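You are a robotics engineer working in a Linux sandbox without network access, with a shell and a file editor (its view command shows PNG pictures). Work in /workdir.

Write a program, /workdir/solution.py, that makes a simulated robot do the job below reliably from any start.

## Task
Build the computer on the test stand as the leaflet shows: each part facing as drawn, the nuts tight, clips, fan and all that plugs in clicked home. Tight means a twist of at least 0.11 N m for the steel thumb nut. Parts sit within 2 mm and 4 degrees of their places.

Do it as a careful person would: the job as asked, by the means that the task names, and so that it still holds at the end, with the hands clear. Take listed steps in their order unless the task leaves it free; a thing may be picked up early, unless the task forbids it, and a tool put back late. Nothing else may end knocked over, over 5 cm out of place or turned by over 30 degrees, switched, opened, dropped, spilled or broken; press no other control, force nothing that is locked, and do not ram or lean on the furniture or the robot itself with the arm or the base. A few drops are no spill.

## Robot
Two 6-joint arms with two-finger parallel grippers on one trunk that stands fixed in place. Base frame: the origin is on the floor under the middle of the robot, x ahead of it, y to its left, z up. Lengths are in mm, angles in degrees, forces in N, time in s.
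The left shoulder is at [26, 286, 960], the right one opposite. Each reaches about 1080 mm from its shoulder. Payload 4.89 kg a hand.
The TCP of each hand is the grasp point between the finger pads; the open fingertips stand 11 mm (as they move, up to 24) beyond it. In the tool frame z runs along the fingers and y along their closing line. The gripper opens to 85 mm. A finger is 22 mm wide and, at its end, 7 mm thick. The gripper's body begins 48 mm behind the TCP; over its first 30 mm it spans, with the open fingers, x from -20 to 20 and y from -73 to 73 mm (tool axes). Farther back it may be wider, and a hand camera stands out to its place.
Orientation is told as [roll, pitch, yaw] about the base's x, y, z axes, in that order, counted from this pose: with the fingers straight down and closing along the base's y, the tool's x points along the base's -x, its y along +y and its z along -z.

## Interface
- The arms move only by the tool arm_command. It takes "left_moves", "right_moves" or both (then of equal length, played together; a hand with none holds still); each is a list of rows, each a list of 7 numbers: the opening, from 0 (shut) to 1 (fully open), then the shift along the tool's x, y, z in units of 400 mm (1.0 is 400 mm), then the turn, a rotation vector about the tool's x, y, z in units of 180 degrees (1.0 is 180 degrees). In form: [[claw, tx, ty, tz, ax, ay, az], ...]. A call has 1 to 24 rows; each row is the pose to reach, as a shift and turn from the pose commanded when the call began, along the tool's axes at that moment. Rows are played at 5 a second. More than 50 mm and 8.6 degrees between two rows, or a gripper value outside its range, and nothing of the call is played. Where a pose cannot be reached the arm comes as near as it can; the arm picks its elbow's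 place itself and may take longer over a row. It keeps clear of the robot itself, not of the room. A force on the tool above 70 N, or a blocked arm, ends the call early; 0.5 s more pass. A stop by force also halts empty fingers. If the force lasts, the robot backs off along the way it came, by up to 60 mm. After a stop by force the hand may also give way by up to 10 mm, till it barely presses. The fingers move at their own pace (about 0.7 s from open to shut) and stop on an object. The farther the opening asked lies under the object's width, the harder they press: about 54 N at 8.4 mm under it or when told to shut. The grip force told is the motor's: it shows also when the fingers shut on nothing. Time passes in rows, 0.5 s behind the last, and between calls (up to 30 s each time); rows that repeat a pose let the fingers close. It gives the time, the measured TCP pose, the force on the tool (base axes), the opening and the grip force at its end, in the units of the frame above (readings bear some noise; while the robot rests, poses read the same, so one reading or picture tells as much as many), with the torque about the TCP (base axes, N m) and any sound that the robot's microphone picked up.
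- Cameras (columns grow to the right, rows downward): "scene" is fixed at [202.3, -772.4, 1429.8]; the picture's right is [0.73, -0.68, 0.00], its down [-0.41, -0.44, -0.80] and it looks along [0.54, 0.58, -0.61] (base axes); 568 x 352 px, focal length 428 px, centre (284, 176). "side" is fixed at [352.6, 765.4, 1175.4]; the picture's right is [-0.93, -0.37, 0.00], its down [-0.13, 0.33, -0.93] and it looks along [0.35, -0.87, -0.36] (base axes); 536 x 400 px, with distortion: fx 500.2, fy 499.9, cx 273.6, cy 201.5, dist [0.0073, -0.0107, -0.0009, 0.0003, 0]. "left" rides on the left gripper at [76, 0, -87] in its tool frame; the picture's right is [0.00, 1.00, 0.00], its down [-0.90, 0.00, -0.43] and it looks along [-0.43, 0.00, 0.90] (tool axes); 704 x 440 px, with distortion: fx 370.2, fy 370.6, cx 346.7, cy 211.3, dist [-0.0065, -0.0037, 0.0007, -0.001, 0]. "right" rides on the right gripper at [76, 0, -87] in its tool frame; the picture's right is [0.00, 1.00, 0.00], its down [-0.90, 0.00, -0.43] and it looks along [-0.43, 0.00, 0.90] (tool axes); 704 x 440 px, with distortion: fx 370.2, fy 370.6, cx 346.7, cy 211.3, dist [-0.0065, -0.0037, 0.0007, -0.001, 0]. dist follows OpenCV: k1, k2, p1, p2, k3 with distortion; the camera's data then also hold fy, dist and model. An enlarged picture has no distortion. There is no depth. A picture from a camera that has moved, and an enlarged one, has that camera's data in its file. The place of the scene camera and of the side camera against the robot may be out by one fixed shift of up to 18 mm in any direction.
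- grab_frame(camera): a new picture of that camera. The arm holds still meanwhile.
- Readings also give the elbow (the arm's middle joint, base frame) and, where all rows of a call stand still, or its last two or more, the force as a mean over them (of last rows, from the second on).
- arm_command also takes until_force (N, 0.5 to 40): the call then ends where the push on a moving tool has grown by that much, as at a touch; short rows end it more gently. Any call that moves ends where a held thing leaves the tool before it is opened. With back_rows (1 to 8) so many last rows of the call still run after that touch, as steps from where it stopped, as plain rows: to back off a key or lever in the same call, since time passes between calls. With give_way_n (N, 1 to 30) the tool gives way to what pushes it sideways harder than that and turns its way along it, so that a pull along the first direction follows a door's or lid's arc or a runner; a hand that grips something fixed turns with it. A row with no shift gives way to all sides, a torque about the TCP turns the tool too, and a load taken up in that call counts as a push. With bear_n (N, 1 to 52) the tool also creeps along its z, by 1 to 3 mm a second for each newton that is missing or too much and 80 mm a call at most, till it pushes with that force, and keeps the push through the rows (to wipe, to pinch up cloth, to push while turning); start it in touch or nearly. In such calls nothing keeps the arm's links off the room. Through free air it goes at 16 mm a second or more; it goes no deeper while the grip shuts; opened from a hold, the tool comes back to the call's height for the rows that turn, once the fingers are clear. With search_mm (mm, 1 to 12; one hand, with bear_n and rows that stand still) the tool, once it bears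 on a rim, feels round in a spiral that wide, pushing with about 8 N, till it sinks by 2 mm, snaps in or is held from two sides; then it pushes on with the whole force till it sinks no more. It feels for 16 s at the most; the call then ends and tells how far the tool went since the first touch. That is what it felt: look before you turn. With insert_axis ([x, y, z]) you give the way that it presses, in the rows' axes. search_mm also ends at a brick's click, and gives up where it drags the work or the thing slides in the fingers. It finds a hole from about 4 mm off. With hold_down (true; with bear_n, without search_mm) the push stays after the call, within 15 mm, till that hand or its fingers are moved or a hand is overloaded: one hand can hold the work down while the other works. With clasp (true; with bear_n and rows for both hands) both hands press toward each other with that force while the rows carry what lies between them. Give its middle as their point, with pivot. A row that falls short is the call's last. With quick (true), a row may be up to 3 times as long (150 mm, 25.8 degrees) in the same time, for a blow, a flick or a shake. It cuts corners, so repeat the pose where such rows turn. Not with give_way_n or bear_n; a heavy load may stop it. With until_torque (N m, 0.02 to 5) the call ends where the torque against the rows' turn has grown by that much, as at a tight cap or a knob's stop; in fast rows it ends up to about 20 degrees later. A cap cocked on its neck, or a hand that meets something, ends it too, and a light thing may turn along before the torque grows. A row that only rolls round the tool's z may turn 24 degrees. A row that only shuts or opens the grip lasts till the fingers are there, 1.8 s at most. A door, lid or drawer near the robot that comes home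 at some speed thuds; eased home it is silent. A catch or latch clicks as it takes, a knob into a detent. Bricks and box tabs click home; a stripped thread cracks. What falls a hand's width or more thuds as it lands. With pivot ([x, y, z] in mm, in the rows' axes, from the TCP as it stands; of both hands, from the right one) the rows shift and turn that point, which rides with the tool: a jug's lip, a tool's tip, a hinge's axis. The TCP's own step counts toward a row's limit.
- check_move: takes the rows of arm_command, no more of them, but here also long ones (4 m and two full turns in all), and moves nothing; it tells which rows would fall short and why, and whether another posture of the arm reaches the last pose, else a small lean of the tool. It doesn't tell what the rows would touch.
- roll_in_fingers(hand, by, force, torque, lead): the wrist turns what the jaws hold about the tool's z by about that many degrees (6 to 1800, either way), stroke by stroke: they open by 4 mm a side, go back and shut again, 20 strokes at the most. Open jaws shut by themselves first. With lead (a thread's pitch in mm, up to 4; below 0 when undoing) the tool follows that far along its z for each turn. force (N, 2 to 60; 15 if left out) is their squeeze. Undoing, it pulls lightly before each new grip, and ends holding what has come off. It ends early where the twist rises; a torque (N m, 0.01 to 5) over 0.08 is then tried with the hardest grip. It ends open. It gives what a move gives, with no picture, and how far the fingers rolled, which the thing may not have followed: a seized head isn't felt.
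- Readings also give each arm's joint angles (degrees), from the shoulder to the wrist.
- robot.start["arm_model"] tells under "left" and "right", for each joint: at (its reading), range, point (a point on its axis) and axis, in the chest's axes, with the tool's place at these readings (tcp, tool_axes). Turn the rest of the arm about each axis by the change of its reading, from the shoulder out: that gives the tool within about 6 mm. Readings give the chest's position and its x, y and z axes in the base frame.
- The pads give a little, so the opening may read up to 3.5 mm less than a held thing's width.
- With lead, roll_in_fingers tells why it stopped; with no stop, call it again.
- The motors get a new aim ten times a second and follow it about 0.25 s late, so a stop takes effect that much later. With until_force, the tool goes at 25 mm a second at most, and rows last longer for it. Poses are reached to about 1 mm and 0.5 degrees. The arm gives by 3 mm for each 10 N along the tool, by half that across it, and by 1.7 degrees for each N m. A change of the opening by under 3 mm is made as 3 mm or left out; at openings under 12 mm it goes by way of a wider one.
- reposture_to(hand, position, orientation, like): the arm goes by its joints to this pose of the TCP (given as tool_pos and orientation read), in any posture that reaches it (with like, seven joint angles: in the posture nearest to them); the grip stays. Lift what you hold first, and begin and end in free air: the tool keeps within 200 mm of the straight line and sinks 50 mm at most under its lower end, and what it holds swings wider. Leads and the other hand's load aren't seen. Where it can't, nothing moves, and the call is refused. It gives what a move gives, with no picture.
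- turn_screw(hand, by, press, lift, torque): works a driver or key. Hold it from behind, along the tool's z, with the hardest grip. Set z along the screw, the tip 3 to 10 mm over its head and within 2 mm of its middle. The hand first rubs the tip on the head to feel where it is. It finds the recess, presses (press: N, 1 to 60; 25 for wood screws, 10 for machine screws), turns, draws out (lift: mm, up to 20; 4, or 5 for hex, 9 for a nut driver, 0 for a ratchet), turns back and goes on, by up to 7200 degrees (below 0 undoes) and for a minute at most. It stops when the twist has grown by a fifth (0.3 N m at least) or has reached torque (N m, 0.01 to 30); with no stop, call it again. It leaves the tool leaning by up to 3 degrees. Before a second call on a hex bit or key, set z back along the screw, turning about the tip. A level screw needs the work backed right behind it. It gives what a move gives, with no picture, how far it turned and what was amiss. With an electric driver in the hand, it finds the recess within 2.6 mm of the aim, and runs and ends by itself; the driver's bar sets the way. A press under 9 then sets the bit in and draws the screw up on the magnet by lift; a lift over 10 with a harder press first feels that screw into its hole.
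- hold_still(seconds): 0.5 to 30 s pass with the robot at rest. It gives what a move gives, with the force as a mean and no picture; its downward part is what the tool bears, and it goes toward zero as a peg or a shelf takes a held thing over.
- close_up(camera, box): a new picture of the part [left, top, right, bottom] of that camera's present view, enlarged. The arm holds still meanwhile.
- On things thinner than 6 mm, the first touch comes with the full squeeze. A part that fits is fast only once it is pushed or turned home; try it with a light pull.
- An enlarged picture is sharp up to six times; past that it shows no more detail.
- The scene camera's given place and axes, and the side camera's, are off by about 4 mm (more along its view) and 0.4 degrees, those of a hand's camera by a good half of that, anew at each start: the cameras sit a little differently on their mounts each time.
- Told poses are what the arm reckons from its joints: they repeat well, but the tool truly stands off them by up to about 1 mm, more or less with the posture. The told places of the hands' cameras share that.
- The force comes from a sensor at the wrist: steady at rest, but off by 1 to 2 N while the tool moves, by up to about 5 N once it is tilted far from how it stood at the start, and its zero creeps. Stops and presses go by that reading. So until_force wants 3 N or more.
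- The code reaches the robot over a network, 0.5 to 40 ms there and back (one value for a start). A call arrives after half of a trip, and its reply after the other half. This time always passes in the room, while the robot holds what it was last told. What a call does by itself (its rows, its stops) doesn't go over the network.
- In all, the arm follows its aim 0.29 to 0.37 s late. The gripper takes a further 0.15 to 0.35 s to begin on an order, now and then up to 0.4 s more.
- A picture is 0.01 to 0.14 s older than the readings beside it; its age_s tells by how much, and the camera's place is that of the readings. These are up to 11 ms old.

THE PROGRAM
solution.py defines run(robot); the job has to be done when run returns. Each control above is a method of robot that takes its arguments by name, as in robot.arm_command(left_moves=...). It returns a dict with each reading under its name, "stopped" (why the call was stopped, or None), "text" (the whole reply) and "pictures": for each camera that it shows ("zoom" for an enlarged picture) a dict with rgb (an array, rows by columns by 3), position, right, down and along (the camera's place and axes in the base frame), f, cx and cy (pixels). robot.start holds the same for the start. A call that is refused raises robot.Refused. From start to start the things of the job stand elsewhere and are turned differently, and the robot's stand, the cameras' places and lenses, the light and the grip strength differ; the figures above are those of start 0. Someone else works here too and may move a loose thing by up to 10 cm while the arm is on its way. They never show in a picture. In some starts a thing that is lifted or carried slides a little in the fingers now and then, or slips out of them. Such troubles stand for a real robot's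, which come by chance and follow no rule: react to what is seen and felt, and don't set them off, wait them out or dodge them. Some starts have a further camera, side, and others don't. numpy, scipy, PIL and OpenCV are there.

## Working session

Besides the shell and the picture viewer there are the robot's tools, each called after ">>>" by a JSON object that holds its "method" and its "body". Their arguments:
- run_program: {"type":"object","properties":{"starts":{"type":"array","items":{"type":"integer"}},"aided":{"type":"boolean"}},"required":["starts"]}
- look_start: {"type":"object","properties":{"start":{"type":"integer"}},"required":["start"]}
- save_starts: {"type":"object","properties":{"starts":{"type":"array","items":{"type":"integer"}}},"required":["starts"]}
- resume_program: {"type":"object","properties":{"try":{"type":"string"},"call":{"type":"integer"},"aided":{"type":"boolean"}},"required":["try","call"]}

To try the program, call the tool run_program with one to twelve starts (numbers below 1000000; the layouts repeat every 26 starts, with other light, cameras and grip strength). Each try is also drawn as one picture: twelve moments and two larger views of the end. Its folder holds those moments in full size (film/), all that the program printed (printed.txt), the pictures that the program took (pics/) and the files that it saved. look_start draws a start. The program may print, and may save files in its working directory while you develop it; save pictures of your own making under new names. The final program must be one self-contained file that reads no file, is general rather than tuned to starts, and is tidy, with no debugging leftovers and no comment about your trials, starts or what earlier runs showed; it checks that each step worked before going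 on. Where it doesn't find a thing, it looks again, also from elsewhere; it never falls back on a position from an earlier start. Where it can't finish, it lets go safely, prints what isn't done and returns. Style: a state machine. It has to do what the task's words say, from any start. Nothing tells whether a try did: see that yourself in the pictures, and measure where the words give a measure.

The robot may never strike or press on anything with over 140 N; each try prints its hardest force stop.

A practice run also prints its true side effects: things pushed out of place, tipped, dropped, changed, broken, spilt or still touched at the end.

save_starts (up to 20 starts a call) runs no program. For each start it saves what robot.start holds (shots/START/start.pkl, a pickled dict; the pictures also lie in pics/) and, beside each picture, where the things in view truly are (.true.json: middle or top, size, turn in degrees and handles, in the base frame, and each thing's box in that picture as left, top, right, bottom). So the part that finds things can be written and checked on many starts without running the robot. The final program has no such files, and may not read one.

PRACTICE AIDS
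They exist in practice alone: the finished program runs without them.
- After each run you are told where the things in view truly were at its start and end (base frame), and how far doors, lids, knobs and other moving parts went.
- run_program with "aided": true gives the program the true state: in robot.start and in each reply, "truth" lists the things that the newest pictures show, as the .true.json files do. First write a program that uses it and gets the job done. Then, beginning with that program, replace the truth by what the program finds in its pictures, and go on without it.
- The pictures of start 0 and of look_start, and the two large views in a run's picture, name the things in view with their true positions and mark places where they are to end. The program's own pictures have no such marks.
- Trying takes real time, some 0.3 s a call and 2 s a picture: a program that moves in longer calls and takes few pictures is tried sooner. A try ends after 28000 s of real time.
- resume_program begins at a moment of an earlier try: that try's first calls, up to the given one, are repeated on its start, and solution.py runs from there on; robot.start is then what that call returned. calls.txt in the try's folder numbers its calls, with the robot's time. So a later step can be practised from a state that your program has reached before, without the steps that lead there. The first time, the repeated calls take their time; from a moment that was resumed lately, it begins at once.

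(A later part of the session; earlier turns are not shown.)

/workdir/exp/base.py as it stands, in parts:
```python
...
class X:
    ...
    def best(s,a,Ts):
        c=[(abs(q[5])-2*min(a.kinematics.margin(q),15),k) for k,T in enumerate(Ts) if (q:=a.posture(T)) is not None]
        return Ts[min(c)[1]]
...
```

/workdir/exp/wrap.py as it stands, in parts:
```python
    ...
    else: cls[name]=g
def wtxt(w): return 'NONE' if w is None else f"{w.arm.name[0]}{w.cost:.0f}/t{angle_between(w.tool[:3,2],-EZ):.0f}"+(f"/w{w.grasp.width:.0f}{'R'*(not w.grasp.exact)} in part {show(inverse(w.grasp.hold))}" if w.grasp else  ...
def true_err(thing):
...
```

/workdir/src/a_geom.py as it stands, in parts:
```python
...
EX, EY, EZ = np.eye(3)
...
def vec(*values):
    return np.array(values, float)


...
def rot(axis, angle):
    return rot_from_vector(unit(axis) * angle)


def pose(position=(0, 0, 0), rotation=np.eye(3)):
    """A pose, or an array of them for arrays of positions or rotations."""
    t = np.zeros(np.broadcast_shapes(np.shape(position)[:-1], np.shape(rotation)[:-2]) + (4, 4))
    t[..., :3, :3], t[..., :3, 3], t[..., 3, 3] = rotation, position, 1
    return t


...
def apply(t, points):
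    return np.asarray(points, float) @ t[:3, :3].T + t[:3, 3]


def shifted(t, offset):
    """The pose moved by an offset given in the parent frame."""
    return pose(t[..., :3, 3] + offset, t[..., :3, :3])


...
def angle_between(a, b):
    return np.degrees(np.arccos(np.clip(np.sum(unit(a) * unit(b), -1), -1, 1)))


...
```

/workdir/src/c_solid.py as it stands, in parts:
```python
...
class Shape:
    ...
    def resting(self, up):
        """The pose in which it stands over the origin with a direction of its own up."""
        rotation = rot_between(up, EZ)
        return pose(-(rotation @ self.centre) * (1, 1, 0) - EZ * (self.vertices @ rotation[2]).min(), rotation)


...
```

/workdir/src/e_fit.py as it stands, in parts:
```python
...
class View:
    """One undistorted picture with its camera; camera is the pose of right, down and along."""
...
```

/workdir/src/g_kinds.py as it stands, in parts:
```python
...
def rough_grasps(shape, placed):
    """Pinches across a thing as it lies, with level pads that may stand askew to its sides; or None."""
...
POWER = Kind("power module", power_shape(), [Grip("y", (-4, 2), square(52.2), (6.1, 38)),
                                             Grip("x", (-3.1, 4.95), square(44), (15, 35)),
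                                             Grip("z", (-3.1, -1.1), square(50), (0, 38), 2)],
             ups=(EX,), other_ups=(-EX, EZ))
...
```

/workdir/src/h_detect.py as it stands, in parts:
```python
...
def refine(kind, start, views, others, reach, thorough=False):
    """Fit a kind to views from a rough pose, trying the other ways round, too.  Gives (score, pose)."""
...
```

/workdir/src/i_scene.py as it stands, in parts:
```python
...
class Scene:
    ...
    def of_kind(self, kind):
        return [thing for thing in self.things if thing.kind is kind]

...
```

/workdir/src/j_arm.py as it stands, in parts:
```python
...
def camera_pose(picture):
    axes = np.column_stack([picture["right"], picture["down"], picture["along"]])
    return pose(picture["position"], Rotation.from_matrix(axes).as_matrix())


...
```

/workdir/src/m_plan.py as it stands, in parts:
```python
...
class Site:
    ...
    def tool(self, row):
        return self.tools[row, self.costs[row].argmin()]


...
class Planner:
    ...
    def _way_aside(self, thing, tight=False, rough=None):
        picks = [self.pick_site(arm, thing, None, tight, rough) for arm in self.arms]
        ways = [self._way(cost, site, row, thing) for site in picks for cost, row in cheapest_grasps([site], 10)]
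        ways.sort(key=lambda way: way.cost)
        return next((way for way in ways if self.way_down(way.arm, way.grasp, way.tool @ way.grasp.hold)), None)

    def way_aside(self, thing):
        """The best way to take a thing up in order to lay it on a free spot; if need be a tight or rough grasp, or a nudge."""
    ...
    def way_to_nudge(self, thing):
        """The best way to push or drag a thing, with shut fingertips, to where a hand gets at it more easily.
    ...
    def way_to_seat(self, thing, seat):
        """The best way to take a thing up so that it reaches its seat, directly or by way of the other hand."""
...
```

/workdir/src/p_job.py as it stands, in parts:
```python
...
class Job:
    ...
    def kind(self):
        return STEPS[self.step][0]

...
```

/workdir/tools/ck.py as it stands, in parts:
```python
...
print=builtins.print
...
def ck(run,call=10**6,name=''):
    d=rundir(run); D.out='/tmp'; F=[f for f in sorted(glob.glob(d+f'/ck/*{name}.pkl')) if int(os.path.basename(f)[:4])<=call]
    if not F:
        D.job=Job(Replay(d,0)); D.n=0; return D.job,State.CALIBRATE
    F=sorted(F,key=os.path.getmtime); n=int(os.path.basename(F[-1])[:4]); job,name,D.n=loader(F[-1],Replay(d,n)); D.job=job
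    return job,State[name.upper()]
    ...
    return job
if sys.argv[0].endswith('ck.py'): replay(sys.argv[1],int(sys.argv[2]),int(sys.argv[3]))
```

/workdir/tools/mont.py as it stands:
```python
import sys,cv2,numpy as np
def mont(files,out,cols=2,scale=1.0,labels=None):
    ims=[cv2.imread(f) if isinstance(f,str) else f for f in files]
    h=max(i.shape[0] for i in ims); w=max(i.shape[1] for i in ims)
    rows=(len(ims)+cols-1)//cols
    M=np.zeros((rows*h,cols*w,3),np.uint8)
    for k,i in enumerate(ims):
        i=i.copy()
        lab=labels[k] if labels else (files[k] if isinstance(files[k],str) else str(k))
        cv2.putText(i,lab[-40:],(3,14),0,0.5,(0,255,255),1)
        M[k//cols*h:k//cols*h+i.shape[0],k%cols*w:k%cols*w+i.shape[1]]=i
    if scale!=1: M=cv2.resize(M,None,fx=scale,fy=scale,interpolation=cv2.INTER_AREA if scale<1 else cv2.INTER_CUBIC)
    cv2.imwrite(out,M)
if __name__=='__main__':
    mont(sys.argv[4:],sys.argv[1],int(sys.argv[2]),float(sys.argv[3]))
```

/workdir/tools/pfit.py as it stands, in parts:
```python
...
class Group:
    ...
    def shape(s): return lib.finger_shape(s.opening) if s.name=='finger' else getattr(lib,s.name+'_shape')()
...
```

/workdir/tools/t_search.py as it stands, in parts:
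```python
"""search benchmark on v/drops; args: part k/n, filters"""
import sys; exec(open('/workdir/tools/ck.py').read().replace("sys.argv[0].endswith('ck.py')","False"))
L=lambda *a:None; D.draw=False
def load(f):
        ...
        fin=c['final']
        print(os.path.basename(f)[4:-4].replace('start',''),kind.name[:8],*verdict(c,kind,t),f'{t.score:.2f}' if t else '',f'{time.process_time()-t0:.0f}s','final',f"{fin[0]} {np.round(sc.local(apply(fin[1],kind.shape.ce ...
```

>>> {"method": "run_program", "body": {"starts": [106,107,108,109,110,111,112,113,114,115]}}

```text
start 106: the program ran to its end; ended at 2570 s after 1093 calls; force stops 0; side effects: none; picture: runs/058_start106/film.png
truly, at the start (base frame, mm): mainboard middle [885.0, 155.0, 769.0], turned -90.0 degrees; processor middle [690.0, 4.0, 756.0], turned -3.0 degrees; finned cooler middle [663.0, -99.0, 758.0], turned -90.0 degrees; steel thumb nut middle [887.0, -117.0, 751.0], turned 159.0 degrees; steel thumb nut middle [767.0, 187.0, 745.0], turned -64.0 degrees; steel thumb nut middle [684.0, 327.0, 745.0], turned -120.0 degrees; steel thumb nut middle [627.0, 29.0, 745.0], turned 48.0 degrees; storage stick middle [701.0, -306.0, 745.0], turned -92.0 degrees; cooler clip middle [750.0, 29.0, 746.0], turned 65.0 degrees; cooler clip middle [768.0, 233.0, 746.0], turned -136.0 degrees; cooler fan middle [675.0, -208.0, 747.0], turned 158.0 degrees; desktop memory module middle [890.0, -453.0, 764.0], turned -90.0 degrees; desktop memory module middle [890.0, -491.0, 764.0], turned -90.0 degrees; power module middle [662.0, -407.0, 745.0], turned 160.0 degrees; network card middle [670.0, -544.0, 744.0], turned 176.0 degrees; graphics card middle [816.0, -142.0,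 754.0], turned 93.0 degrees
truly, at the end (base frame, mm): mainboard middle [865.0, -120.0, 773.0], turned -90.0 degrees; processor middle [913.0, -98.0, 767.0], turned -90.0 degrees; finned cooler middle [913.0, -98.0, 788.0], turned -90.0 degrees; steel thumb nut middle [782.0, -17.0, 765.0], turned -110.0 degrees; steel thumb nut middle [948.0, -17.0, 765.0], turned -101.0 degrees; steel thumb nut middle [948.0, -223.0, 765.0], turned -163.0 degrees; steel thumb nut middle [782.0, -223.0, 765.0], turned -28.0 degrees; storage stick middle [863.0, -80.0, 767.0], turned -90.0 degrees; cooler clip middle [913.0, -52.0, 793.0], turned 117.0 degrees; cooler clip middle [913.0, -144.0, 793.0], turned -59.0 degrees; cooler fan middle [913.0, -98.0, 809.0], turned 89.0 degrees; desktop memory module middle [877.0, -171.0, 777.0], turned -90.0 degrees; desktop memory module middle [877.0, -193.0, 777.0], turned -90.0 degrees; power module middle [870.0, -220.0, 780.0], turned -90.0 degrees; network card middle [831.0, -69.0, 783.0], turned -90.0 degrees; graphics card middle [804.0, -94.0, 790.0], turned -90.0 degrees
mainboard fitted
thumb nut fitted
thumb nut fitted
thumb nut fitted
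insert: the right arm was stopped: stopped in row 18 (right hand): the held thing left the tool; the commanded pose is now the measured one
thumb nut fitted
insert: the right arm was stopped: stopped in row 9 (right hand): the held thing left the tool; the commanded pose is now the measured one
processor fitted
storage stick fitted
cooler fitted
cooler clip fitted
cooler clip fitted
fan fitted
memory module fitted
pick: the right arm was stopped: stopped in row 7 (right hand): the held thing left the tool; the commanded pose is now the measured one
memory module fitted
power module fitted
network card fitted
graphics card fitted
diagnostic card fitted
beeper fitted
coin cell fitted

start 107: the program ran to its end; ended at 2684 s after 1154 calls; force stops 0; side effects: none; picture: runs/058_start107/film.png
truly, at the start (base frame, mm): mainboard middle [883.0, 263.0, 766.0], turned -180.0 degrees; processor middle [697.0, -3.0, 756.0], turned 5.0 degrees; finned cooler middle [693.0, -106.0, 758.0], turned -92.0 degrees; steel thumb nut middle [767.0, 74.0, 747.0], turned -75.0 degrees; steel thumb nut middle [842.0, -42.0, 751.0], turned 102.0 degrees; steel thumb nut middle [909.0, -100.0, 751.0], turned 5.0 degrees; steel thumb nut middle [735.0, 289.0, 745.0], turned 104.0 degrees; storage stick middle [679.0, -366.0, 745.0], turned 91.0 degrees; cooler clip middle [685.0, 295.0, 746.0], turned 61.0 degrees; cooler clip middle [830.0, 40.0, 746.0], turned -111.0 degrees; cooler fan middle [682.0, -245.0, 747.0], turned 139.0 degrees; desktop memory module middle [890.0, -453.0, 764.0], turned -90.0 degrees; desktop memory module middle [890.0, -491.0, 764.0], turned -90.0 degrees; power module middle [652.0, -367.0, 749.0], turned -179.0 degrees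; network card middle [807.0, -175.0, 750.0], turned -136.0 degrees; graphics card middle [854.0, -578.0, 748.0], turned -27.0 degrees
truly, at the end (base frame, mm): mainboard middle [864.0, -120.0, 773.0], turned -90.0 degrees; processor middle [912.0, -98.0, 767.0], turned -90.0 degrees; finned cooler middle [912.0, -98.0, 788.0], turned -90.0 degrees; steel thumb nut middle [948.0, -17.0, 765.0], turned -33.0 degrees; steel thumb nut middle [782.0, -17.0, 765.0], turned -83.0 degrees; steel thumb nut middle [782.0, -223.0, 765.0], turned 91.0 degrees; steel thumb nut middle [948.0, -223.0, 765.0], turned 12.0 degrees; storage stick middle [862.0, -80.0, 767.0], turned -90.0 degrees; cooler clip middle [912.0, -144.0, 793.0], turned 120.0 degrees; cooler clip middle [912.0, -52.0, 793.0], turned 49.0 degrees; cooler fan middle [912.0, -98.0, 809.0], turned 90.0 degrees; desktop memory module middle [876.0, -171.0, 777.0], turned -90.0 degrees; desktop memory module middle [876.0, -193.0, 777.0], turned -90.0 degrees; power module middle [869.0, -220.0, 780.0], turned -90.0 degrees; network card middle [830.0, -69.0, 783.0], turned -90.0 degrees; graphics card middle [804.0, -94.0, 790.0], turned -90.0 degrees
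mainboard fitted
thumb nut fitted
insert: the nut slides over the thread, so it is upside down
thumb nut fitted
thumb nut fitted
thumb nut fitted
processor fitted
storage stick fitted
cooler fitted
cooler clip fitted
cooler clip fitted
fan fitted
memory module fitted
memory module fitted
power module fitted
network card fitted
graphics card fitted
diagnostic card fitted
beeper fitted
coin cell fitted

start 108: the program ran to its end; ended at 2574 s after 1104 calls; force stops 0; side effects: none; picture: runs/058_start108/film.png
truly, at the start (base frame, mm): mainboard middle [885.0, 155.0, 769.0], turned -90.0 degrees; processor middle [698.0, 21.0, 756.0], turned 27.0 degrees; finned cooler middle [654.0, -88.0, 758.0], turned -142.0 degrees; steel thumb nut middle [638.0, 159.0, 745.0], turned 152.0 degrees; steel thumb nut middle [764.0, 236.0, 745.0], turned -63.0 degrees; steel thumb nut middle [872.0, -115.0, 751.0], turned 176.0 degrees; steel thumb nut middle [833.0, -88.0, 751.0], turned -49.0 degrees; storage stick middle [700.0, -337.0, 745.0], turned -78.0 degrees; cooler clip middle [635.0, 279.0, 746.0], turned -36.0 degrees; cooler clip middle [707.0, 288.0, 746.0], turned -140.0 degrees; cooler fan middle [684.0, -194.0, 747.0], turned -79.0 degrees; desktop memory module middle [890.0, -453.0, 764.0], turned -90.0 degrees; desktop memory module middle [890.0, -491.0, 764.0], turned -90.0 degrees; power module middle [949.0, -259.0, 748.0], turned -90.0 degrees; network card middle [700.0, -571.0, 744.0], turned -44.0 degrees; graphics card middle [1039.0, -420.0, 748.0], turned 87.0 degrees
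truly, at the end (base frame, mm): mainboard middle [866.0, -120.0, 773.0], turned -90.0 degrees; processor middle [913.0, -98.0, 767.0], turned -90.0 degrees; finned cooler middle [914.0, -98.0, 788.0], turned -90.0 degrees; steel thumb nut middle [782.0, -223.0, 765.0], turned -119.0 degrees; steel thumb nut middle [948.0, -17.0, 765.0], turned -102.0 degrees; steel thumb nut middle [948.0, -223.0, 765.0], turned 3.0 degrees; steel thumb nut middle [782.0, -17.0, 765.0], turned 112.0 degrees; storage stick middle [864.0, -80.0, 767.0], turned -90.0 degrees; cooler clip middle [914.0, -144.0, 793.0], turned -155.0 degrees; cooler clip middle [914.0, -52.0, 793.0], turned 94.0 degrees; cooler fan middle [914.0, -98.0, 809.0], turned 179.0 degrees; desktop memory module middle [878.0, -171.0, 777.0], turned -90.0 degrees; desktop memory module middle [878.0, -193.0, 777.0], turned -90.0 degrees; power module middle [871.0, -220.0, 780.0], turned -90.0 degrees; network card middle [832.0, -69.0, 783.0], turned -90.0 degrees; graphics card middle [805.0, -94.0, 790.0], turned -90.0 degrees
mainboard fitted
thumb nut fitted
pick: the thumb nut is no longer where it was
thumb nut fitted
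thumb nut fitted
thumb nut fitted
processor fitted
storage stick fitted
cooler fitted
cooler clip fitted
cooler clip fitted
fan fitted
memory module fitted
memory module fitted
power module fitted
network card fitted
pick: the right arm was stopped: stopped in row 4 (right hand): the held thing left the tool; the commanded pose is now the measured one
put_down: the right arm was stopped: stopped in row 15 (right hand): the held thing left the tool; the commanded pose is now the measured one
graphics card fitted
diagnostic card fitted
beeper fitted
coin cell fitted

start 109: the program ran to its end; ended at 2597 s after 1124 calls; force stops 0; side effects: none; picture: runs/058_start109/film.png
truly, at the start (base frame, mm): mainboard middle [933.0, 248.0, 769.0], turned 99.0 degrees; processor middle [694.0, -4.0, 756.0], turned 19.0 degrees; finned cooler middle [687.0, -108.0, 758.0], turned -81.0 degrees; steel thumb nut middle [626.0, 42.0, 745.0], turned 118.0 degrees; steel thumb nut middle [871.0, -110.0, 751.0], turned 63.0 degrees; steel thumb nut middle [787.0, 87.0, 745.0], turned -12.0 degrees; steel thumb nut middle [664.0, 298.0, 745.0], turned -77.0 degrees; storage stick middle [663.0, -348.0, 745.0], turned -100.0 degrees; cooler clip middle [764.0, 247.0, 746.0], turned 87.0 degrees; cooler clip middle [763.0, -26.0, 752.0], turned 120.0 degrees; cooler fan middle [663.0, -242.0, 747.0], turned -83.0 degrees; desktop memory module middle [890.0, -453.0, 764.0], turned -90.0 degrees; desktop memory module middle [890.0, -491.0, 764.0], turned -90.0 degrees; power module middle [669.0, -434.0, 745.0], turned 56.0 degrees; network card middle [751.0, -219.0, 745.0], turned 72.0 degrees; graphics card middle [757.0, -561.0, 748.0], turned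 11.0 degrees
truly, at the end (base frame, mm): mainboard middle [865.0, -120.0, 773.0], turned -90.0 degrees; processor middle [913.0, -97.0, 767.0], turned -90.0 degrees; finned cooler middle [912.0, -98.0, 788.0], turned -90.0 degrees; steel thumb nut middle [948.0, -17.0, 765.0], turned 123.0 degrees; steel thumb nut middle [782.0, -223.0, 765.0], turned -68.0 degrees; steel thumb nut middle [782.0, -17.0, 765.0], turned -102.0 degrees; steel thumb nut middle [948.0, -223.0, 765.0], turned -118.0 degrees; storage stick middle [863.0, -80.0, 767.0], turned -90.0 degrees; cooler clip middle [913.0, -143.0, 793.0], turned -112.0 degrees; cooler clip middle [912.0, -51.0, 793.0], turned 106.0 degrees; cooler fan middle [912.0, -98.0, 809.0], turned -180.0 degrees; desktop memory module middle [877.0, -172.0, 777.0], turned -90.0 degrees; desktop memory module middle [877.0, -192.0, 777.0], turned -90.0 degrees; power module middle [870.0, -220.0, 780.0], turned -89.0 degrees; network card middle [831.0, -69.0, 783.0], turned -90.0 degrees; graphics card middle [804.0, -94.0, 790.0], turned -90.0 degrees
mainboard fitted
thumb nut fitted
thumb nut fitted
thumb nut fitted
thumb nut fitted
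processor fitted
storage stick fitted
cooler fitted
cooler clip fitted
cooler clip fitted
fan fitted
memory module fitted
memory module fitted
power module fitted
network card fitted
graphics card fitted
diagnostic card fitted
beeper fitted
coin cell fitted

start 110: the program ran to its end; ended at 3018 s after 1321 calls; force stops 0; side effects: none; picture: runs/058_start110/film.png
truly, at the start (base frame, mm): mainboard middle [924.0, 252.0, 768.0], turned -74.0 degrees; processor middle [701.0, 3.0, 756.0], turned -9.0 degrees; finned cooler middle [691.0, -134.0, 758.0], turned -170.0 degrees; steel thumb nut middle [831.0, -18.0, 751.0], turned 100.0 degrees; steel thumb nut middle [959.0, 46.0, 745.0], turned 83.0 degrees; steel thumb nut middle [887.0, -31.0, 751.0], turned 22.0 degrees; steel thumb nut middle [815.0, -173.0, 751.0], turned 101.0 degrees; storage stick middle [679.0, -358.0, 745.0], turned 30.0 degrees; cooler clip middle [639.0, -42.0, 746.0], turned 177.0 degrees; cooler clip middle [703.0, 295.0, 746.0], turned -34.0 degrees; cooler fan middle [685.0, -227.0, 747.0], turned -98.0 degrees; desktop memory module middle [890.0, -453.0, 764.0], turned -90.0 degrees; desktop memory module middle [890.0, -491.0, 764.0], turned -90.0 degrees; power module middle [1073.0, -397.0, 745.0], turned 164.0 degrees; network card middle [706.0, -454.0, 749.0], turned -56.0 degrees; graphics card middle [729.0, -547.0, 748.0], turned 172.0 degrees
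truly, at the end (base frame, mm): mainboard middle [865.0, -120.0, 773.0], turned -90.0 degrees; processor middle [912.0, -98.0, 767.0], turned -90.0 degrees; finned cooler middle [912.0, -98.0, 788.0], turned 90.0 degrees; steel thumb nut middle [782.0, -17.0, 765.0], turned -46.0 degrees; steel thumb nut middle [948.0, -17.0, 765.0], turned 108.0 degrees; steel thumb nut middle [948.0, -223.0, 765.0], turned 48.0 degrees; steel thumb nut middle [782.0, -223.0, 765.0], turned -170.0 degrees; storage stick middle [863.0, -80.0, 767.0], turned -90.0 degrees; cooler clip middle [913.0, -52.0, 793.0], turned 122.0 degrees; cooler clip middle [913.0, -144.0, 793.0], turned -138.0 degrees; cooler fan middle [912.0, -98.0, 809.0], turned -90.0 degrees; desktop memory module middle [877.0, -172.0, 777.0], turned -90.0 degrees; desktop memory module middle [877.0, -193.0, 777.0], turned -90.0 degrees; power module middle [1074.0, -397.0, 745.0], turned 164.0 degrees; network card middle [706.0, -454.0, 749.0], turned -56.0 degrees; graphics card middle [729.0, -547.0, 748.0], turned 172.0 degrees
mainboard fitted
thumb nut fitted
thumb nut fitted
thumb nut fitted
thumb nut fitted
processor fitted
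insert: the right arm was stopped: stopped in row 24 (right hand): the held thing left the tool; the commanded pose is now the measured one
storage stick fitted
cooler fitted
cooler clip fitted
cooler clip fitted
fan fitted
check: the memory module is not in its seat
check: the memory module is not in its seat
memory module fitted
memory module fitted
not done: power module, network card, graphics card, diagnostic card, beeper, coin cell

start 111: the program ran to its end; ended at 3096 s after 1297 calls; force stops 0; side effects: none; picture: runs/058_start111/film.png
truly, at the start (base frame, mm): mainboard middle [975.0, 203.0, 769.0], turned 116.0 degrees; processor middle [762.0, -52.0, 756.0], turned -16.0 degrees; finned cooler middle [728.0, -182.0, 758.0], turned 175.0 degrees; steel thumb nut middle [784.0, 48.0, 757.0], turned -102.0 degrees; steel thumb nut middle [674.0, 276.0, 745.0], turned 125.0 degrees; steel thumb nut middle [867.0, -9.0, 745.0], turned -94.0 degrees; steel thumb nut middle [788.0, 88.0, 757.0], turned -54.0 degrees; storage stick middle [709.0, -437.0, 745.0], turned 177.0 degrees; cooler clip middle [695.0, 99.0, 746.0], turned 87.0 degrees; cooler clip middle [772.0, 278.0, 746.0], turned 117.0 degrees; cooler fan middle [722.0, -329.0, 747.0], turned 14.0 degrees; desktop memory module middle [940.0, -503.0, 764.0], turned -90.0 degrees; desktop memory module middle [940.0, -541.0, 764.0], turned -90.0 degrees; power module middle [832.0, -603.0, 745.0], turned 124.0 degrees; network card middle [911.0, -188.0, 750.0], turned -114.0 degrees; graphics card middle [917.0, -105.0, 754.0], turned -176.0 degrees
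truly, at the end (base frame, mm): mainboard middle [915.0, -169.0, 773.0], turned -90.0 degrees; processor middle [963.0, -147.0, 767.0], turned -90.0 degrees; finned cooler middle [963.0, -147.0, 788.0], turned 90.0 degrees; steel thumb nut middle [832.0, -273.0, 765.0], turned -24.0 degrees; steel thumb nut middle [998.0, -273.0, 765.0], turned 81.0 degrees; steel thumb nut middle [832.0, -67.0, 765.0], turned -176.0 degrees; steel thumb nut middle [998.0, -67.0, 765.0], turned -80.0 degrees; storage stick middle [913.0, -129.0, 767.0], turned -90.0 degrees; cooler clip middle [963.0, -101.0, 793.0], turned 128.0 degrees; cooler clip middle [964.0, -193.0, 793.0], turned -169.0 degrees; cooler fan middle [963.0, -147.0, 809.0], turned -90.0 degrees; desktop memory module middle [928.0, -221.0, 777.0], turned -90.0 degrees; desktop memory module middle [928.0, -242.0, 777.0], turned -90.0 degrees; power module middle [921.0, -269.0, 780.0], turned -91.0 degrees; network card middle [882.0, -118.0, 783.0], turned -90.0 degrees; graphics card middle [855.0, -143.0, 790.0], turned -90.0 degrees
mainboard fitted
thumb nut fitted
thumb nut fitted
thumb nut fitted
thumb nut fitted
processor fitted
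storage stick fitted
cooler fitted
cooler clip fitted
cooler clip fitted
fan fitted
memory module fitted
memory module fitted
power module fitted
network card fitted
graphics card fitted
diagnostic card fitted
beeper fitted
coin cell fitted

start 112: the program ran to its end; ended at 12017 s after 3856 calls; force stops 0; side effects: none; picture: runs/058_start112/film.png
truly, at the start (base frame, mm): mainboard middle [873.0, 128.0, 769.0], turned -94.0 degrees; processor middle [689.0, -21.0, 756.0], turned -26.0 degrees; finned cooler middle [647.0, -134.0, 758.0], turned 146.0 degrees; steel thumb nut middle [934.0, -51.0, 751.0], turned 90.0 degrees; steel thumb nut middle [628.0, -26.0, 745.0], turned -38.0 degrees; steel thumb nut middle [679.0, 253.0, 757.0], turned 111.0 degrees; steel thumb nut middle [802.0, -151.0, 751.0], turned 63.0 degrees; storage stick middle [685.0, -299.0, 745.0], turned 101.0 degrees; cooler clip middle [700.0, 302.0, 746.0], turned -30.0 degrees; cooler clip middle [645.0, 291.0, 746.0], turned -84.0 degrees; cooler fan middle [650.0, -443.0, 747.0], turned -92.0 degrees; desktop memory module middle [890.0, -453.0, 764.0], turned -90.0 degrees; desktop memory module middle [890.0, -491.0, 764.0], turned -90.0 degrees; power module middle [662.0, -527.0, 745.0], turned 170.0 degrees; network card middle [906.0, -141.0, 750.0], turned 158.0 degrees; graphics card middle [941.0, -352.0, 777.0], turned -90.0 degrees
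truly, at the end (base frame, mm): mainboard middle [865.0, -119.0, 773.0], turned -90.0 degrees; processor middle [689.0, -21.0, 756.0], turned -26.0 degrees; finned cooler middle [647.0, -134.0, 758.0], turned 146.0 degrees; steel thumb nut middle [782.0, -223.0, 765.0], turned -64.0 degrees; steel thumb nut middle [782.0, -17.0, 765.0], turned 90.0 degrees; steel thumb nut middle [948.0, -17.0, 765.0], turned -167.0 degrees; steel thumb nut middle [949.0, -223.0, 765.0], turned -91.0 degrees; storage stick middle [685.0, -299.0, 745.0], turned 101.0 degrees; cooler clip middle [700.0, 302.0, 746.0], turned -30.0 degrees; cooler clip middle [645.0, 291.0, 746.0], turned -84.0 degrees; cooler fan middle [650.0, -443.0, 747.0], turned -92.0 degrees; desktop memory module middle [890.0, -453.0, 764.0], turned -90.0 degrees; desktop memory module middle [890.0, -491.0, 764.0], turned -90.0 degrees; power module middle [662.0, -527.0, 745.0], turned 170.0 degrees; network card middle [701.0, 116.0, 756.0], turned 95.0 degrees; graphics card middle [941.0, -352.0, 777.0], turned -90.0 degrees
the commanded pose is now the measured one
pick: the right arm was stopped: stopped in row 6 (right hand): the held thing left the tool; the commanded pose is now the measured one
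thumb nut fitted
pick: the thumb nut is no longer where it was
insert: the left arm was stopped: stopped in row 4 (left hand): the held thing left the tool; the commanded pose is now the measured one
thumb nut fitted
insert: the nut slides over the thread, so it is upside down
pick: the thumb nut is no longer where it was
pick: the thumb nut is no longer where it was
pick: the thumb nut is no longer where it was
pick: the thumb nut is no longer where it was
pick: the thumb nut is no longer where it was
pick: the left arm was stopped: stopped in row 1 (left hand): the held thing left the tool; the commanded pose is now the measured one
pick: the thumb nut is no longer where it was
insert: the nut slides over the thread, so it is upside down
check: the thumb nut is not in its seat
pick: the right arm was stopped: stopped in row 6 (right hand): the held thing left the tool; the commanded pose is now the measured one
check: the thumb nut is not in its seat
pick: the right arm was stopped: stopped in row 6 (right hand): the held thing left the tool; the commanded pose is now the measured one
thumb nut fitted
insert: the thumb nut has not entered its seat
insert: the thumb nut has not entered its seat
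tighten: the nut does not get tight
tighten: the nut does not get tight
tighten: the nut does not get tight
tighten: the nut does not get tight
tighten: the nut does not get tight
tighten: the nut does not get tight
check: the thumb nut is not in its seat
tighten: the nut does not get tight
tighten: the nut does not get tight
tighten: the nut does not get tight
tighten: the nut does not get tight
tighten: the nut does not get tight
tighten: the nut does not get tight
check: the thumb nut is not in its seat
pick: the right arm was stopped: stopped in row 7 (right hand): the held thing left the tool; the commanded pose is now the measured one
pick: the thumb nut is no longer where it was
pick: the fingers did not shut on the part as planned
pick: the fingers did not shut on the part as planned
tighten: the nut does not get tight
tighten: the nut does not get tight
tighten: the nut does not get tight
not done: thumb nut, processor, storage stick, cooler, cooler clip, cooler clip, fan, memory module, memory module, power module, network card, graphics card, diagnostic card, beeper, coin cell

start 113: the program ran to its end; ended at 2384 s after 1027 calls; force stops 0; side effects: none; picture: runs/058_start113/film.png
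truly, at the start (base frame, mm): mainboard middle [440.0, 827.0, 765.0], turned 134.0 degrees; processor middle [488.0, 511.0, 756.0], turned 52.0 degrees; finned cooler middle [547.0, 425.0, 758.0], turned 174.0 degrees; steel thumb nut middle [276.0, 696.0, 745.0], turned 158.0 degrees; steel thumb nut middle [320.0, 729.0, 745.0], turned -138.0 degrees; steel thumb nut middle [460.0, 586.0, 757.0], turned -157.0 degrees; steel thumb nut middle [367.0, 576.0, 757.0], turned 112.0 degrees; storage stick middle [1088.0, 266.0, 745.0], turned -73.0 degrees; cooler clip middle [626.0, 656.0, 746.0], turned -142.0 degrees; cooler clip middle [584.0, 597.0, 751.0], turned -180.0 degrees; cooler fan middle [629.0, 271.0, 747.0], turned -51.0 degrees; desktop memory module middle [929.0, 306.0, 764.0], turned -41.0 degrees; desktop memory module middle [957.0, 281.0, 764.0], turned -41.0 degrees; power module middle [1109.0, 358.0, 745.0], turned 68.0 degrees; network card middle [746.0, 532.0, 750.0], turned -71.0 degrees; graphics card middle [705.0, 367.0, 758.0], turned -161.0 degrees
truly, at the end (base frame, mm): mainboard middle [696.0, 526.0, 773.0], turned -45.0 degrees; processor middle [714.0, 576.0, 767.0], turned -45.0 degrees; finned cooler middle [715.0, 576.0, 788.0], turned -45.0 degrees; steel thumb nut middle [828.0, 513.0, 765.0], turned 100.0 degrees; steel thumb nut middle [711.0, 395.0, 765.0], turned -14.0 degrees; steel thumb nut middle [565.0, 541.0, 765.0], turned -176.0 degrees; steel thumb nut middle [682.0, 658.0, 765.0], turned 165.0 degrees; storage stick middle [667.0, 553.0, 767.0], turned -45.0 degrees; cooler clip middle [682.0, 608.0, 793.0], turned 144.0 degrees; cooler clip middle [747.0, 543.0, 793.0], turned -66.0 degrees; cooler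 fan middle [715.0, 576.0, 809.0], turned 135.0 degrees; desktop memory module middle [741.0, 498.0, 777.0], turned -45.0 degrees; desktop memory module middle [756.0, 483.0, 777.0], turned -45.0 degrees; power module middle [770.0, 459.0, 780.0], turned -45.0 degrees; network card middle [636.0, 538.0, 783.0], turned -45.0 degrees; graphics card middle [635.0, 502.0, 790.0], turned -45.0 degrees
mainboard fitted
thumb nut fitted
thumb nut fitted
thumb nut fitted
thumb nut fitted
processor fitted
storage stick fitted
cooler fitted
cooler clip fitted
cooler clip fitted
fan fitted
memory module fitted
memory module fitted
power module fitted
network card fitted
graphics card fitted
diagnostic card fitted
beeper fitted
coin cell fitted

start 114: the program ran to its end; ended at 2442 s after 1014 calls; force stops 0; side effects: none; picture: runs/058_start114/film.png
truly, at the start (base frame, mm): mainboard middle [932.0, 245.0, 767.0], turned 99.0 degrees; processor middle [669.0, 18.0, 756.0], turned -9.0 degrees; finned cooler middle [685.0, -98.0, 758.0], turned -79.0 degrees; steel thumb nut middle [690.0, 288.0, 745.0], turned -56.0 degrees; steel thumb nut middle [637.0, 169.0, 745.0], turned -90.0 degrees; steel thumb nut middle [725.0, 12.0, 745.0], turned 100.0 degrees; steel thumb nut middle [626.0, 132.0, 745.0], turned -32.0 degrees; storage stick middle [663.0, -394.0, 745.0], turned -113.0 degrees; cooler clip middle [645.0, 308.0, 746.0], turned -107.0 degrees; cooler clip middle [837.0, -100.0, 752.0], turned 77.0 degrees; cooler fan middle [674.0, -246.0, 747.0], turned -94.0 degrees; desktop memory module middle [890.0, -453.0, 764.0], turned -90.0 degrees; desktop memory module middle [890.0, -491.0, 764.0], turned -90.0 degrees; power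 module middle [784.0, -559.0, 745.0], turned -108.0 degrees; network card middle [857.0, -213.0, 750.0], turned 134.0 degrees; graphics card middle [712.0, -523.0, 749.0], turned -89.0 degrees
truly, at the end (base frame, mm): mainboard middle [865.0, -120.0, 773.0], turned -90.0 degrees; processor middle [913.0, -98.0, 767.0], turned -89.0 degrees; finned cooler middle [913.0, -97.0, 788.0], turned -90.0 degrees; steel thumb nut middle [948.0, -223.0, 765.0], turned -90.0 degrees; steel thumb nut middle [782.0, -223.0, 765.0], turned 169.0 degrees; steel thumb nut middle [782.0, -17.0, 765.0], turned 175.0 degrees; steel thumb nut middle [948.0, -17.0, 765.0], turned 57.0 degrees; storage stick middle [863.0, -80.0, 767.0], turned -90.0 degrees; cooler clip middle [913.0, -144.0, 793.0], turned -119.0 degrees; cooler clip middle [913.0, -52.0, 793.0], turned 67.0 degrees; cooler fan middle [913.0, -97.0, 809.0], turned 179.0 degrees; desktop memory module middle [877.0, -172.0, 777.0], turned -90.0 degrees; desktop memory module middle [878.0, -193.0, 777.0], turned -90.0 degrees; power module middle [871.0, -220.0, 780.0], turned -90.0 degrees; network card middle [831.0, -70.0, 783.0], turned -90.0 degrees; graphics card middle [805.0, -95.0, 790.0], turned -90.0 degrees
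mainboard fitted
thumb nut fitted
thumb nut fitted
thumb nut fitted
thumb nut fitted
processor fitted
storage stick fitted
cooler fitted
cooler clip fitted
cooler clip fitted
fan fitted
memory module fitted
memory module fitted
power module fitted
network card fitted
graphics card fitted
diagnostic card fitted
beeper fitted
coin cell fitted

start 115: the program ran to its end; ended at 2294 s after 1014 calls; force stops 0; side effects: none; picture: runs/058_start115/film.png
truly, at the start (base frame, mm): mainboard middle [885.0, 155.0, 769.0], turned -90.0 degrees; processor middle [702.0, 12.0, 756.0], turned 4.0 degrees; finned cooler middle [669.0, -91.0, 758.0], turned 54.0 degrees; steel thumb nut middle [738.0, 293.0, 745.0], turned 73.0 degrees; steel thumb nut middle [683.0, 155.0, 757.0], turned 37.0 degrees; steel thumb nut middle [833.0, -91.0, 751.0], turned 157.0 degrees; steel thumb nut middle [629.0, 219.0, 745.0], turned -131.0 degrees; storage stick middle [652.0, -375.0, 745.0], turned -97.0 degrees; cooler clip middle [769.0, 72.0, 746.0], turned -88.0 degrees; cooler clip middle [676.0, 303.0, 746.0], turned -73.0 degrees; cooler fan middle [682.0, -221.0, 747.0], turned -122.0 degrees; desktop memory module middle [844.0, -472.0, 764.0], turned -87.0 degrees; desktop memory module middle [846.0, -510.0, 764.0], turned -87.0 degrees; power module middle [885.0, -230.0, 751.0], turned -30.0 degrees; network card middle [1002.0, -452.0, 744.0], turned -36.0 degrees; graphics card middle [890.0, -369.0, 777.0], turned -87.0 degrees
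truly, at the end (base frame, mm): mainboard middle [865.0, -120.0, 773.0], turned -90.0 degrees; processor middle [913.0, -99.0, 767.0], turned -90.0 degrees; finned cooler middle [913.0, -98.0, 788.0], turned 90.0 degrees; steel thumb nut middle [948.0, -223.0, 765.0], turned 0.0 degrees; steel thumb nut middle [948.0, -17.0, 765.0], turned 138.0 degrees; steel thumb nut middle [782.0, -17.0, 765.0], turned -172.0 degrees; steel thumb nut middle [782.0, -223.0, 765.0], turned -21.0 degrees; storage stick middle [863.0, -80.0, 767.0], turned -90.0 degrees; cooler clip middle [913.0, -52.0, 793.0], turned 137.0 degrees; cooler clip middle [913.0, -144.0, 793.0], turned -120.0 degrees; cooler fan middle [913.0, -98.0, 809.0], turned -180.0 degrees; desktop memory module middle [877.0, -172.0, 777.0], turned -90.0 degrees; desktop memory module middle [877.0, -193.0, 777.0], turned -90.0 degrees; power module middle [870.0, -220.0, 780.0], turned -90.0 degrees; network card middle [831.0, -69.0, 783.0], turned -90.0 degrees; graphics card middle [805.0, -94.0, 790.0], turned -91.0 degrees
mainboard fitted
thumb nut fitted
thumb nut fitted
thumb nut fitted
insert: the right arm was stopped: stopped in row 9 (right hand): the held thing left the tool; the commanded pose is now the measured one
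thumb nut fitted
processor fitted
storage stick fitted
cooler fitted
cooler clip fitted
cooler clip fitted
fan fitted
memory module fitted
memory module fitted
power module fitted
network card fitted
graphics card fitted
diagnostic card fitted
beeper fitted
coin cell fitted
```

```bash
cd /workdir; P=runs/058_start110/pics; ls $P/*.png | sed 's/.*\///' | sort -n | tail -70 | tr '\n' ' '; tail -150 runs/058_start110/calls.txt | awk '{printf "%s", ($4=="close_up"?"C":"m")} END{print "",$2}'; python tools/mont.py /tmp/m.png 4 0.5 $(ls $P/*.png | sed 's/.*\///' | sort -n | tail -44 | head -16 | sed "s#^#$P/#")
```

```text
1181_zoom.png 1183_zoom.png 1185_zoom.png 1187_zoom.png 1189_zoom.png 1191_zoom.png 1195_zoom.png 1197_zoom.png 1199_zoom.png 1201_zoom.png 1203_zoom.png 1205_zoom.png 1207_zoom.png 1209_zoom.png 1211_zoom.png 1213_zoom.png 1215_zoom.png 1219_zoom.png 1229_zoom.png 1231_zoom.png 1233_zoom.png 1236_zoom.png 1238_zoom.png 1241_zoom.png 1252_zoom.png 1254_zoom.png 1256_zoom.png 1259_zoom.png 1261_zoom.png 1264_zoom.png 1275_zoom.png 1277_zoom.png 1280_zoom.png 1282_zoom.png 1284_zoom.png 1286_zoom.png 1288_zoom.png 1290_zoom.png 1293_zoom.png 1295_zoom.png 1297_zoom.png 1299_zoom.png 1301_zoom.png 1303_zoom.png 1305_zoom.png 1307_zoom.png 1309_zoom.png 1311_zoom.png 1313_zoom.png 1315_zoom.png 1317_zoom.png 1320_zoom.png 1330_zoom.png 1332_zoom.png 1334_zoom.png 1337_zoom.png 1339_zoom.png 1342_zoom.png 1353_zoom.png 1355_zoom.png 1357_zoom.png 1360_zoom.png 1362_zoom.png 1365_zoom.png 1375_zoom.png 1377_zoom.png 1379_zoom.png 1382_zoom.png 1384_zoom.png 1387_zoom.png mmmmmmmCmCmCmmCmCmmCmmmmmmmmmCmCmmCmCmCmCmCmCmmCmCmCmCmCmCmCmCmCmCmCmCmCmmCmmmmmmmmmCmCmCmmCmCmmCmmmmmmmmmCmCmCmmCmCmmCmmmmmmmmmCmCmCmmCmCmmCmmmmmmmmm 3017.8
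```

View /tmp/m.png

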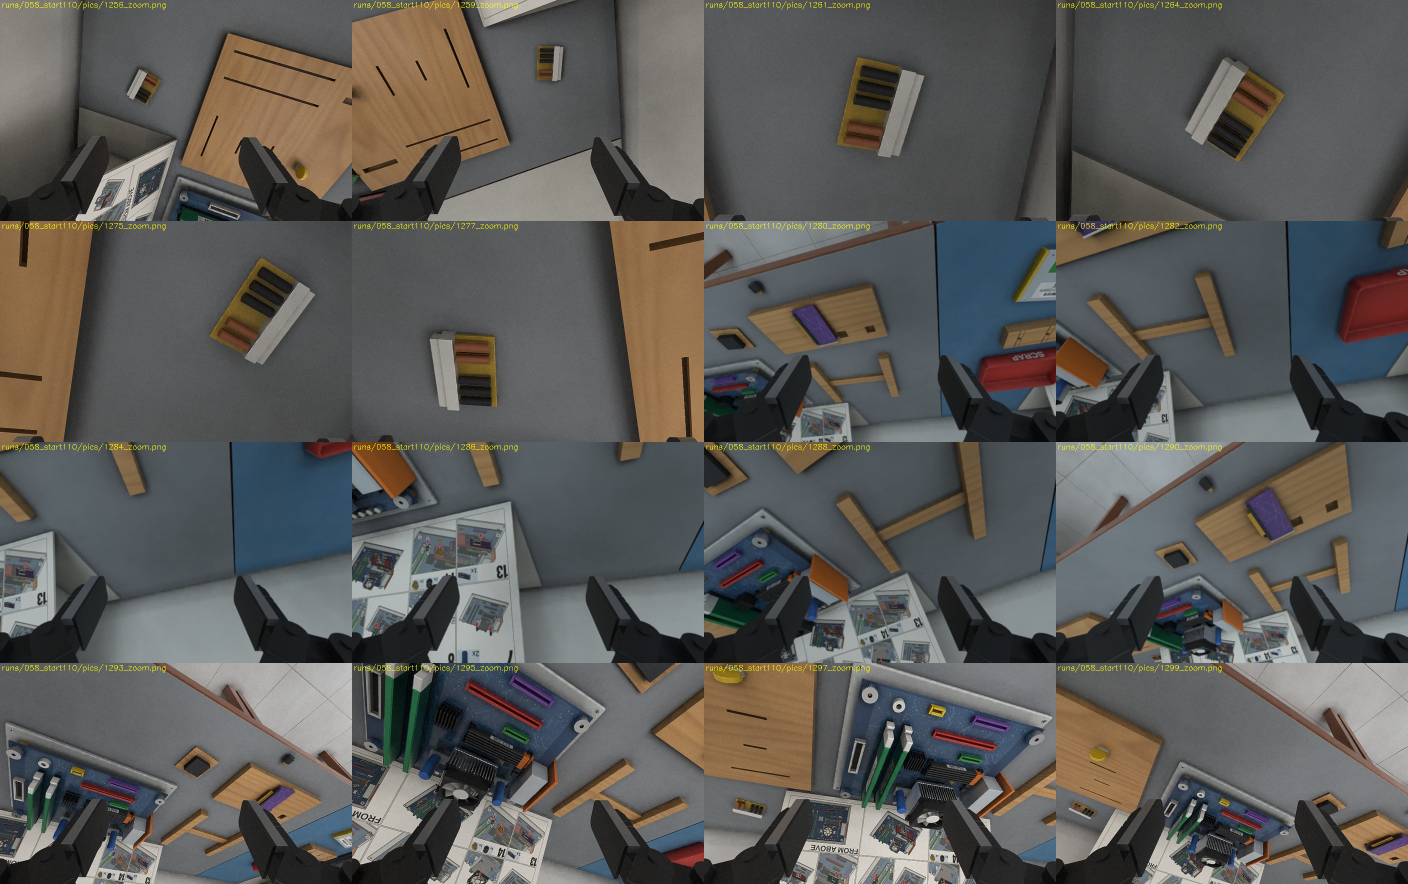

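```bash
cd /workdir; export OMP_NUM_THREADS=1; grep -n "^POWER" -A4 src/g_kinds.py; grep -n "def nudges" -A24 src/g_kinds.py; grep -n "def rough_grasps" -A26 src/g_kinds.py; P=runs/058_start110/pics; cat $P/1264_zoom.json | tr -d ' \n' | cut -c1-400; ls runs/056_start102/ck | tail -22 | tr '\n' ' '; grep -n "class View" -A14 src/*.py | cut -c1-170
```

```text
209:POWER = Kind("power module", power_shape(), [Grip("y", (-4, 2), square(52.2), (6.1, 38)),
210-                                             Grip("x", (-3.1, 4.95), square(44), (15, 35)),
211-                                             Grip("z", (-3.1, -1.1), square(50), (0, 38), 2)],
212-             ups=(EX,), other_ups=(-EX, EZ))
213-NETWORK = card_kind("network card", network_shape(), 26, [Grip("y", (-33, 35), square(2), (33.6, 43.5)),
61:def nudges(shape, placed, on_top):
62-    """Shut fingertips ready to move a thing that lies over the origin along x: behind it to push, or on its top to drag."""
63-    points = apply(placed, shape.wire)
64-    rear, height = points[np.abs(points[:, 1]) < 17, 0].min(), points[:, 2].max()
65-    farthest = points[length(points[:, :2]).argmax()] * (1, 1, 0)
66-    rows = []
67-    for tilt, azimuth, roll in itertools.product((0, 12, 24, 34, 44), range(0, 360, 30), range(0, 180, 30)):
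68-        axes = rot(direction(azimuth), tilt) @ rot(EZ, roll) @ FINGERS_DOWN
69-        (x_ahead, y_ahead, z_ahead), (x_aside, _, _), (x_up, y_up, z_up) = axes
70-        lowest_edge, raised = 6 * np.clip(3 * x_up, -1, 1), 11 * abs(x_up) + 9 * abs(y_up)
71-        overhang = height * max(z_ahead / z_up, 0)
72-        if on_top:
73-            corner = lowest_edge * axes[:, 0] + 6 * np.clip(3 * y_up, -1, 1) * axes[:, 1]
74-            choices = [((corner + share * farthest) * (1, 1, 0) + (height - 1 + raised) * EZ, 8 + tilt / 4 + 20 * abs(share))
75-                       for share in (0, 0.35, -0.35)]
76-        else:
77-            choices = [(vec(rear - 2.5 - 11 * abs(x_ahead) - 12 * abs(y_ahead) - overhang, lowest_edge * x_aside, 0.5 + raised),
78-                        8 * (1 - abs(y_ahead)) + 12 * abs(x_up) + overhang / 2)]
79-        for tips, cost in choices * bool(tilt or not azimuth):
80-            rows.append((pose(tips - axes[:, 2] * fingertip_reach(0), axes), 0.0, cost, len(rows)))
81-    return Grasps.either_way(rows, exact=False)
82-
83-
84-class Grip:
85-    """Two opposite faces of a part: a box, and the axis along which the fingers close on it.
34:def rough_grasps(shape, placed):
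35-    """Pinches across a thing as it lies, with level pads that may stand askew to its sides; or None."""
36-    points, middle = apply(placed, shape.wire), apply(placed, shape.centre)
37-    low, high = points[:, 2].min(), points[:, 2].max()
38-    sides = [heading(axis) for axis in placed[:3, :3].T if abs(axis[2]) < 0.8]
39-    shifts = [shift for shift in (0, 5, -5, 11, -11, 18, -18, 28, -28, 40, -40) if abs(shift) < 0.8 * shape.radius]
40-    rows = []
41-    for side, skew, lean in itertools.product(sides, (0, 8, -8, 16, -16, 24, -24), range(-50, 51, 10)):
42-        axes = rot(EZ, side + skew + 90) @ rot(EY, lean) @ FINGERS_DOWN
43-        for shift, height in itertools.product(shifts, {low + 1.2, max(low + 1.2, high - 7), max(low + 1.2, high - 14)}):
44-            tips = middle * (1, 1, 0) + shift * direction(side + skew + 90) + EZ * (height + 11 * abs(axes[2, 0]))
45-            local = (points - tips) @ axes
46-            maybe, surely = (local[(np.abs(local[:, 0]) < half) & (local[:, 2] < depth)] for half, depth in ((12, 3), (9, -2)))
47-            if len(surely) < 8:
48-                continue
49-            ends = surely[:, 1].min(), surely[:, 1].max()
50-            contacts = np.array([surely[np.abs(surely[:, 1] - end) < 0.8].mean(0) for end in ends])
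51-            width, doubt = np.ptp(maybe[:, 1]), np.ptp(maybe[:, 1]) - np.ptp(ends)
52-            slant = length((contacts[1] - contacts[0]) * (1, 0, 1)) / max(np.ptp(ends), 1)
53-            lever = length((tips + axes @ contacts.mean(0) - middle)[:2])
54-            if 8 < width < 78 and doubt < 5 and slant < 0.45:
55-                tool = pose(tips + axes @ (0, maybe[:, 1].min() + width / 2, -fingertip_reach(width)), axes)
56-                cost = 8 + abs(skew) / 6 + doubt + 6 * slant + lever / 8 + 8 / -contacts[:, 2].max()
57-                rows.append((inverse(placed) @ tool, 2.0 * math.ceil(width / 2), cost, (side, skew, lean)))
58-    return Grasps.either_way(rows, exact=False)
59-
60-
{"position":[1016.7,-480.9,934.4],"right":[-0.9032,-0.235,-0.359],"down":[-0.3733,0.843,0.3874],"along":[0.2116,0.484,-0.8491],"f":731.4,"cx":355.7,"cy":310.8,"age_s":0.121}
0831_locate.pkl 0841_carry.pkl 0854_carry.pkl 0870_choose.pkl 0870_locate.pkl 0882_carry.pkl 0891_carry.pkl 0912_choose.pkl 0912_locate.pkl 0925_carry.pkl 0935_carry.pkl 0954_choose.pkl 0954_locate.pkl 0964_carry.pkl 0974_carry.pkl 0990_choose.pkl 0990_locate.pkl 1001_carry.pkl 1017_choose.pkl 1017_locate.pkl 1029_carry.pkl 1041_choose.pkl src/e_fit.py:17:class View:
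src/e_fit.py-18-    """One undistorted picture with its camera; camera is the pose of right, down and along."""
src/e_fit.py-19-
src/e_fit.py-20-    def __init__(self, rgb, focal, centre, camera, gain):
src/e_fit.py-21-        self.rgb, self.focal, self.centre, self.camera, self.gain = rgb, focal, np.asarray(centre, float), camera, gain
src/e_fit.py-22-        self.height, self.width = rgb.shape[:2]
src/e_fit.py-23-        self.blockers = []
src/e_fit.py-24-        self.tool = None
src/e_fit.py-25-        self._known = np.zeros((self.height // 3, self.width // 3, 3), np.uint8)
src/e_fit.py-26-
src/e_fit.py-27-    @property
src/e_fit.py-28-    def position(self):
src/e_fit.py-29-        return self.camera[:3, 3]
src/e_fit.py-30-
src/e_fit.py-31-    def project(self, points):
```

```bash
cd /workdir; export OMP_NUM_THREADS=1; cat > /tmp/t3.py <<'E'
exec(open('/workdir/tools/ck.py').read().replace("sys.argv[0].endswith","False and sys.argv[0].endswith"))
import time,json
L=lambda *a:None
job,st=ck('056_start102',831,'locate')
sc=job.scene; pl=job.crew.planner; print(job.step,job.kind.name)
th=sc.of_kind(POWER)[0]
sc.things=[t for t in sc.things if t is th or not t.loose]
def view(n):
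    P=f'/workdir/runs/058_start110/pics/{n}_zoom'; j=json.load(open(P+'.json'))
    return View(cv2.imread(P+'.png')[...,::-1].copy(),j['f'],(j['cx'],j['cy']),camera_pose(j),job.arms[1].gain)
V=[view(1261),view(1264)]
att=POWER.shape.resting(EX); best=None
for yaw in range(0,360,20):
    p=pose(rotation=rot(EZ,yaw))@att; p=shifted(p,(vec(1074,-397,0)-apply(p,POWER.shape.centre))*(1,1,0)+sc.level*EZ)
    s,p=refine(POWER,p,V,[],8)
    if not best or s>best[0]: best=s,p
print(best[0],np.round(apply(best[1],POWER.shape.centre)),np.round(best[1][:3,:3],2))
th.pose=best[1]; pickle.dump(th.pose,open('/tmp/pw.pkl','wb'))
def txt(w): return 'None' if not w else f"{w.arm.name[0]}{w.cost:.0f}/t{angle_between(w.tool[:3,2],-EZ):.0f}"+(f" top{w.on_top} {np.round(w.shift)}" if not w.grasp else f' w{w.grasp.width} exact{w.grasp.exact}')
for k in range(5):
    t0=time.process_time()
    a=pl.way_to_seat(th,job.seat); b=pl._way_aside(th,True); r=rough_grasps(POWER.shape,th.pose); c=r and pl._way_aside(th,True,r); d=pl.way_to_nudge(th); w=pl.way_aside(th)
    print(k,txt(a),'|',txt(b),'|',txt(c),'|',txt(d),'=>',txt(w),f'{time.process_time()-t0:.0f}s',flush=True)
    th.failed_grasps.append(w.tool)
E
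timeout 500 python /tmp/t3.py 2>&1 | grep -v "^\[83"
```

```text
13 power module
0.36921302071662443 [1074. -398.  746.] [[-0.1  0.3 -0.9]
 [ 0.1  0.9  0.3]
 [ 1.  -0.1 -0.1]]
0 None | None | r33/t40 w44.0 exactFalse | r21/t24 topTrue [-21. -50.  -0.] => r21/t24 topTrue [-21. -50.  -0.] 5s
1 None | None | r33/t40 w44.0 exactFalse | r27/t24 topTrue [-21. -50.  -0.] => r27/t24 topTrue [-21. -50.  -0.] 5s
2 None | None | r33/t40 w44.0 exactFalse | r33/t34 topTrue [-63. -63.  -0.] => r33/t34 topTrue [-63. -63.  -0.] 5s
3 None | None | r33/t40 w44.0 exactFalse | r39/t34 topTrue [-63. -63.  -0.] => r39/t34 topTrue [-63. -63.  -0.] 5s
4 None | None | r33/t40 w44.0 exactFalse | r46/t24 topTrue [-63. -63.  -0.] => r46/t24 topTrue [-63. -63.  -0.] 8s
```

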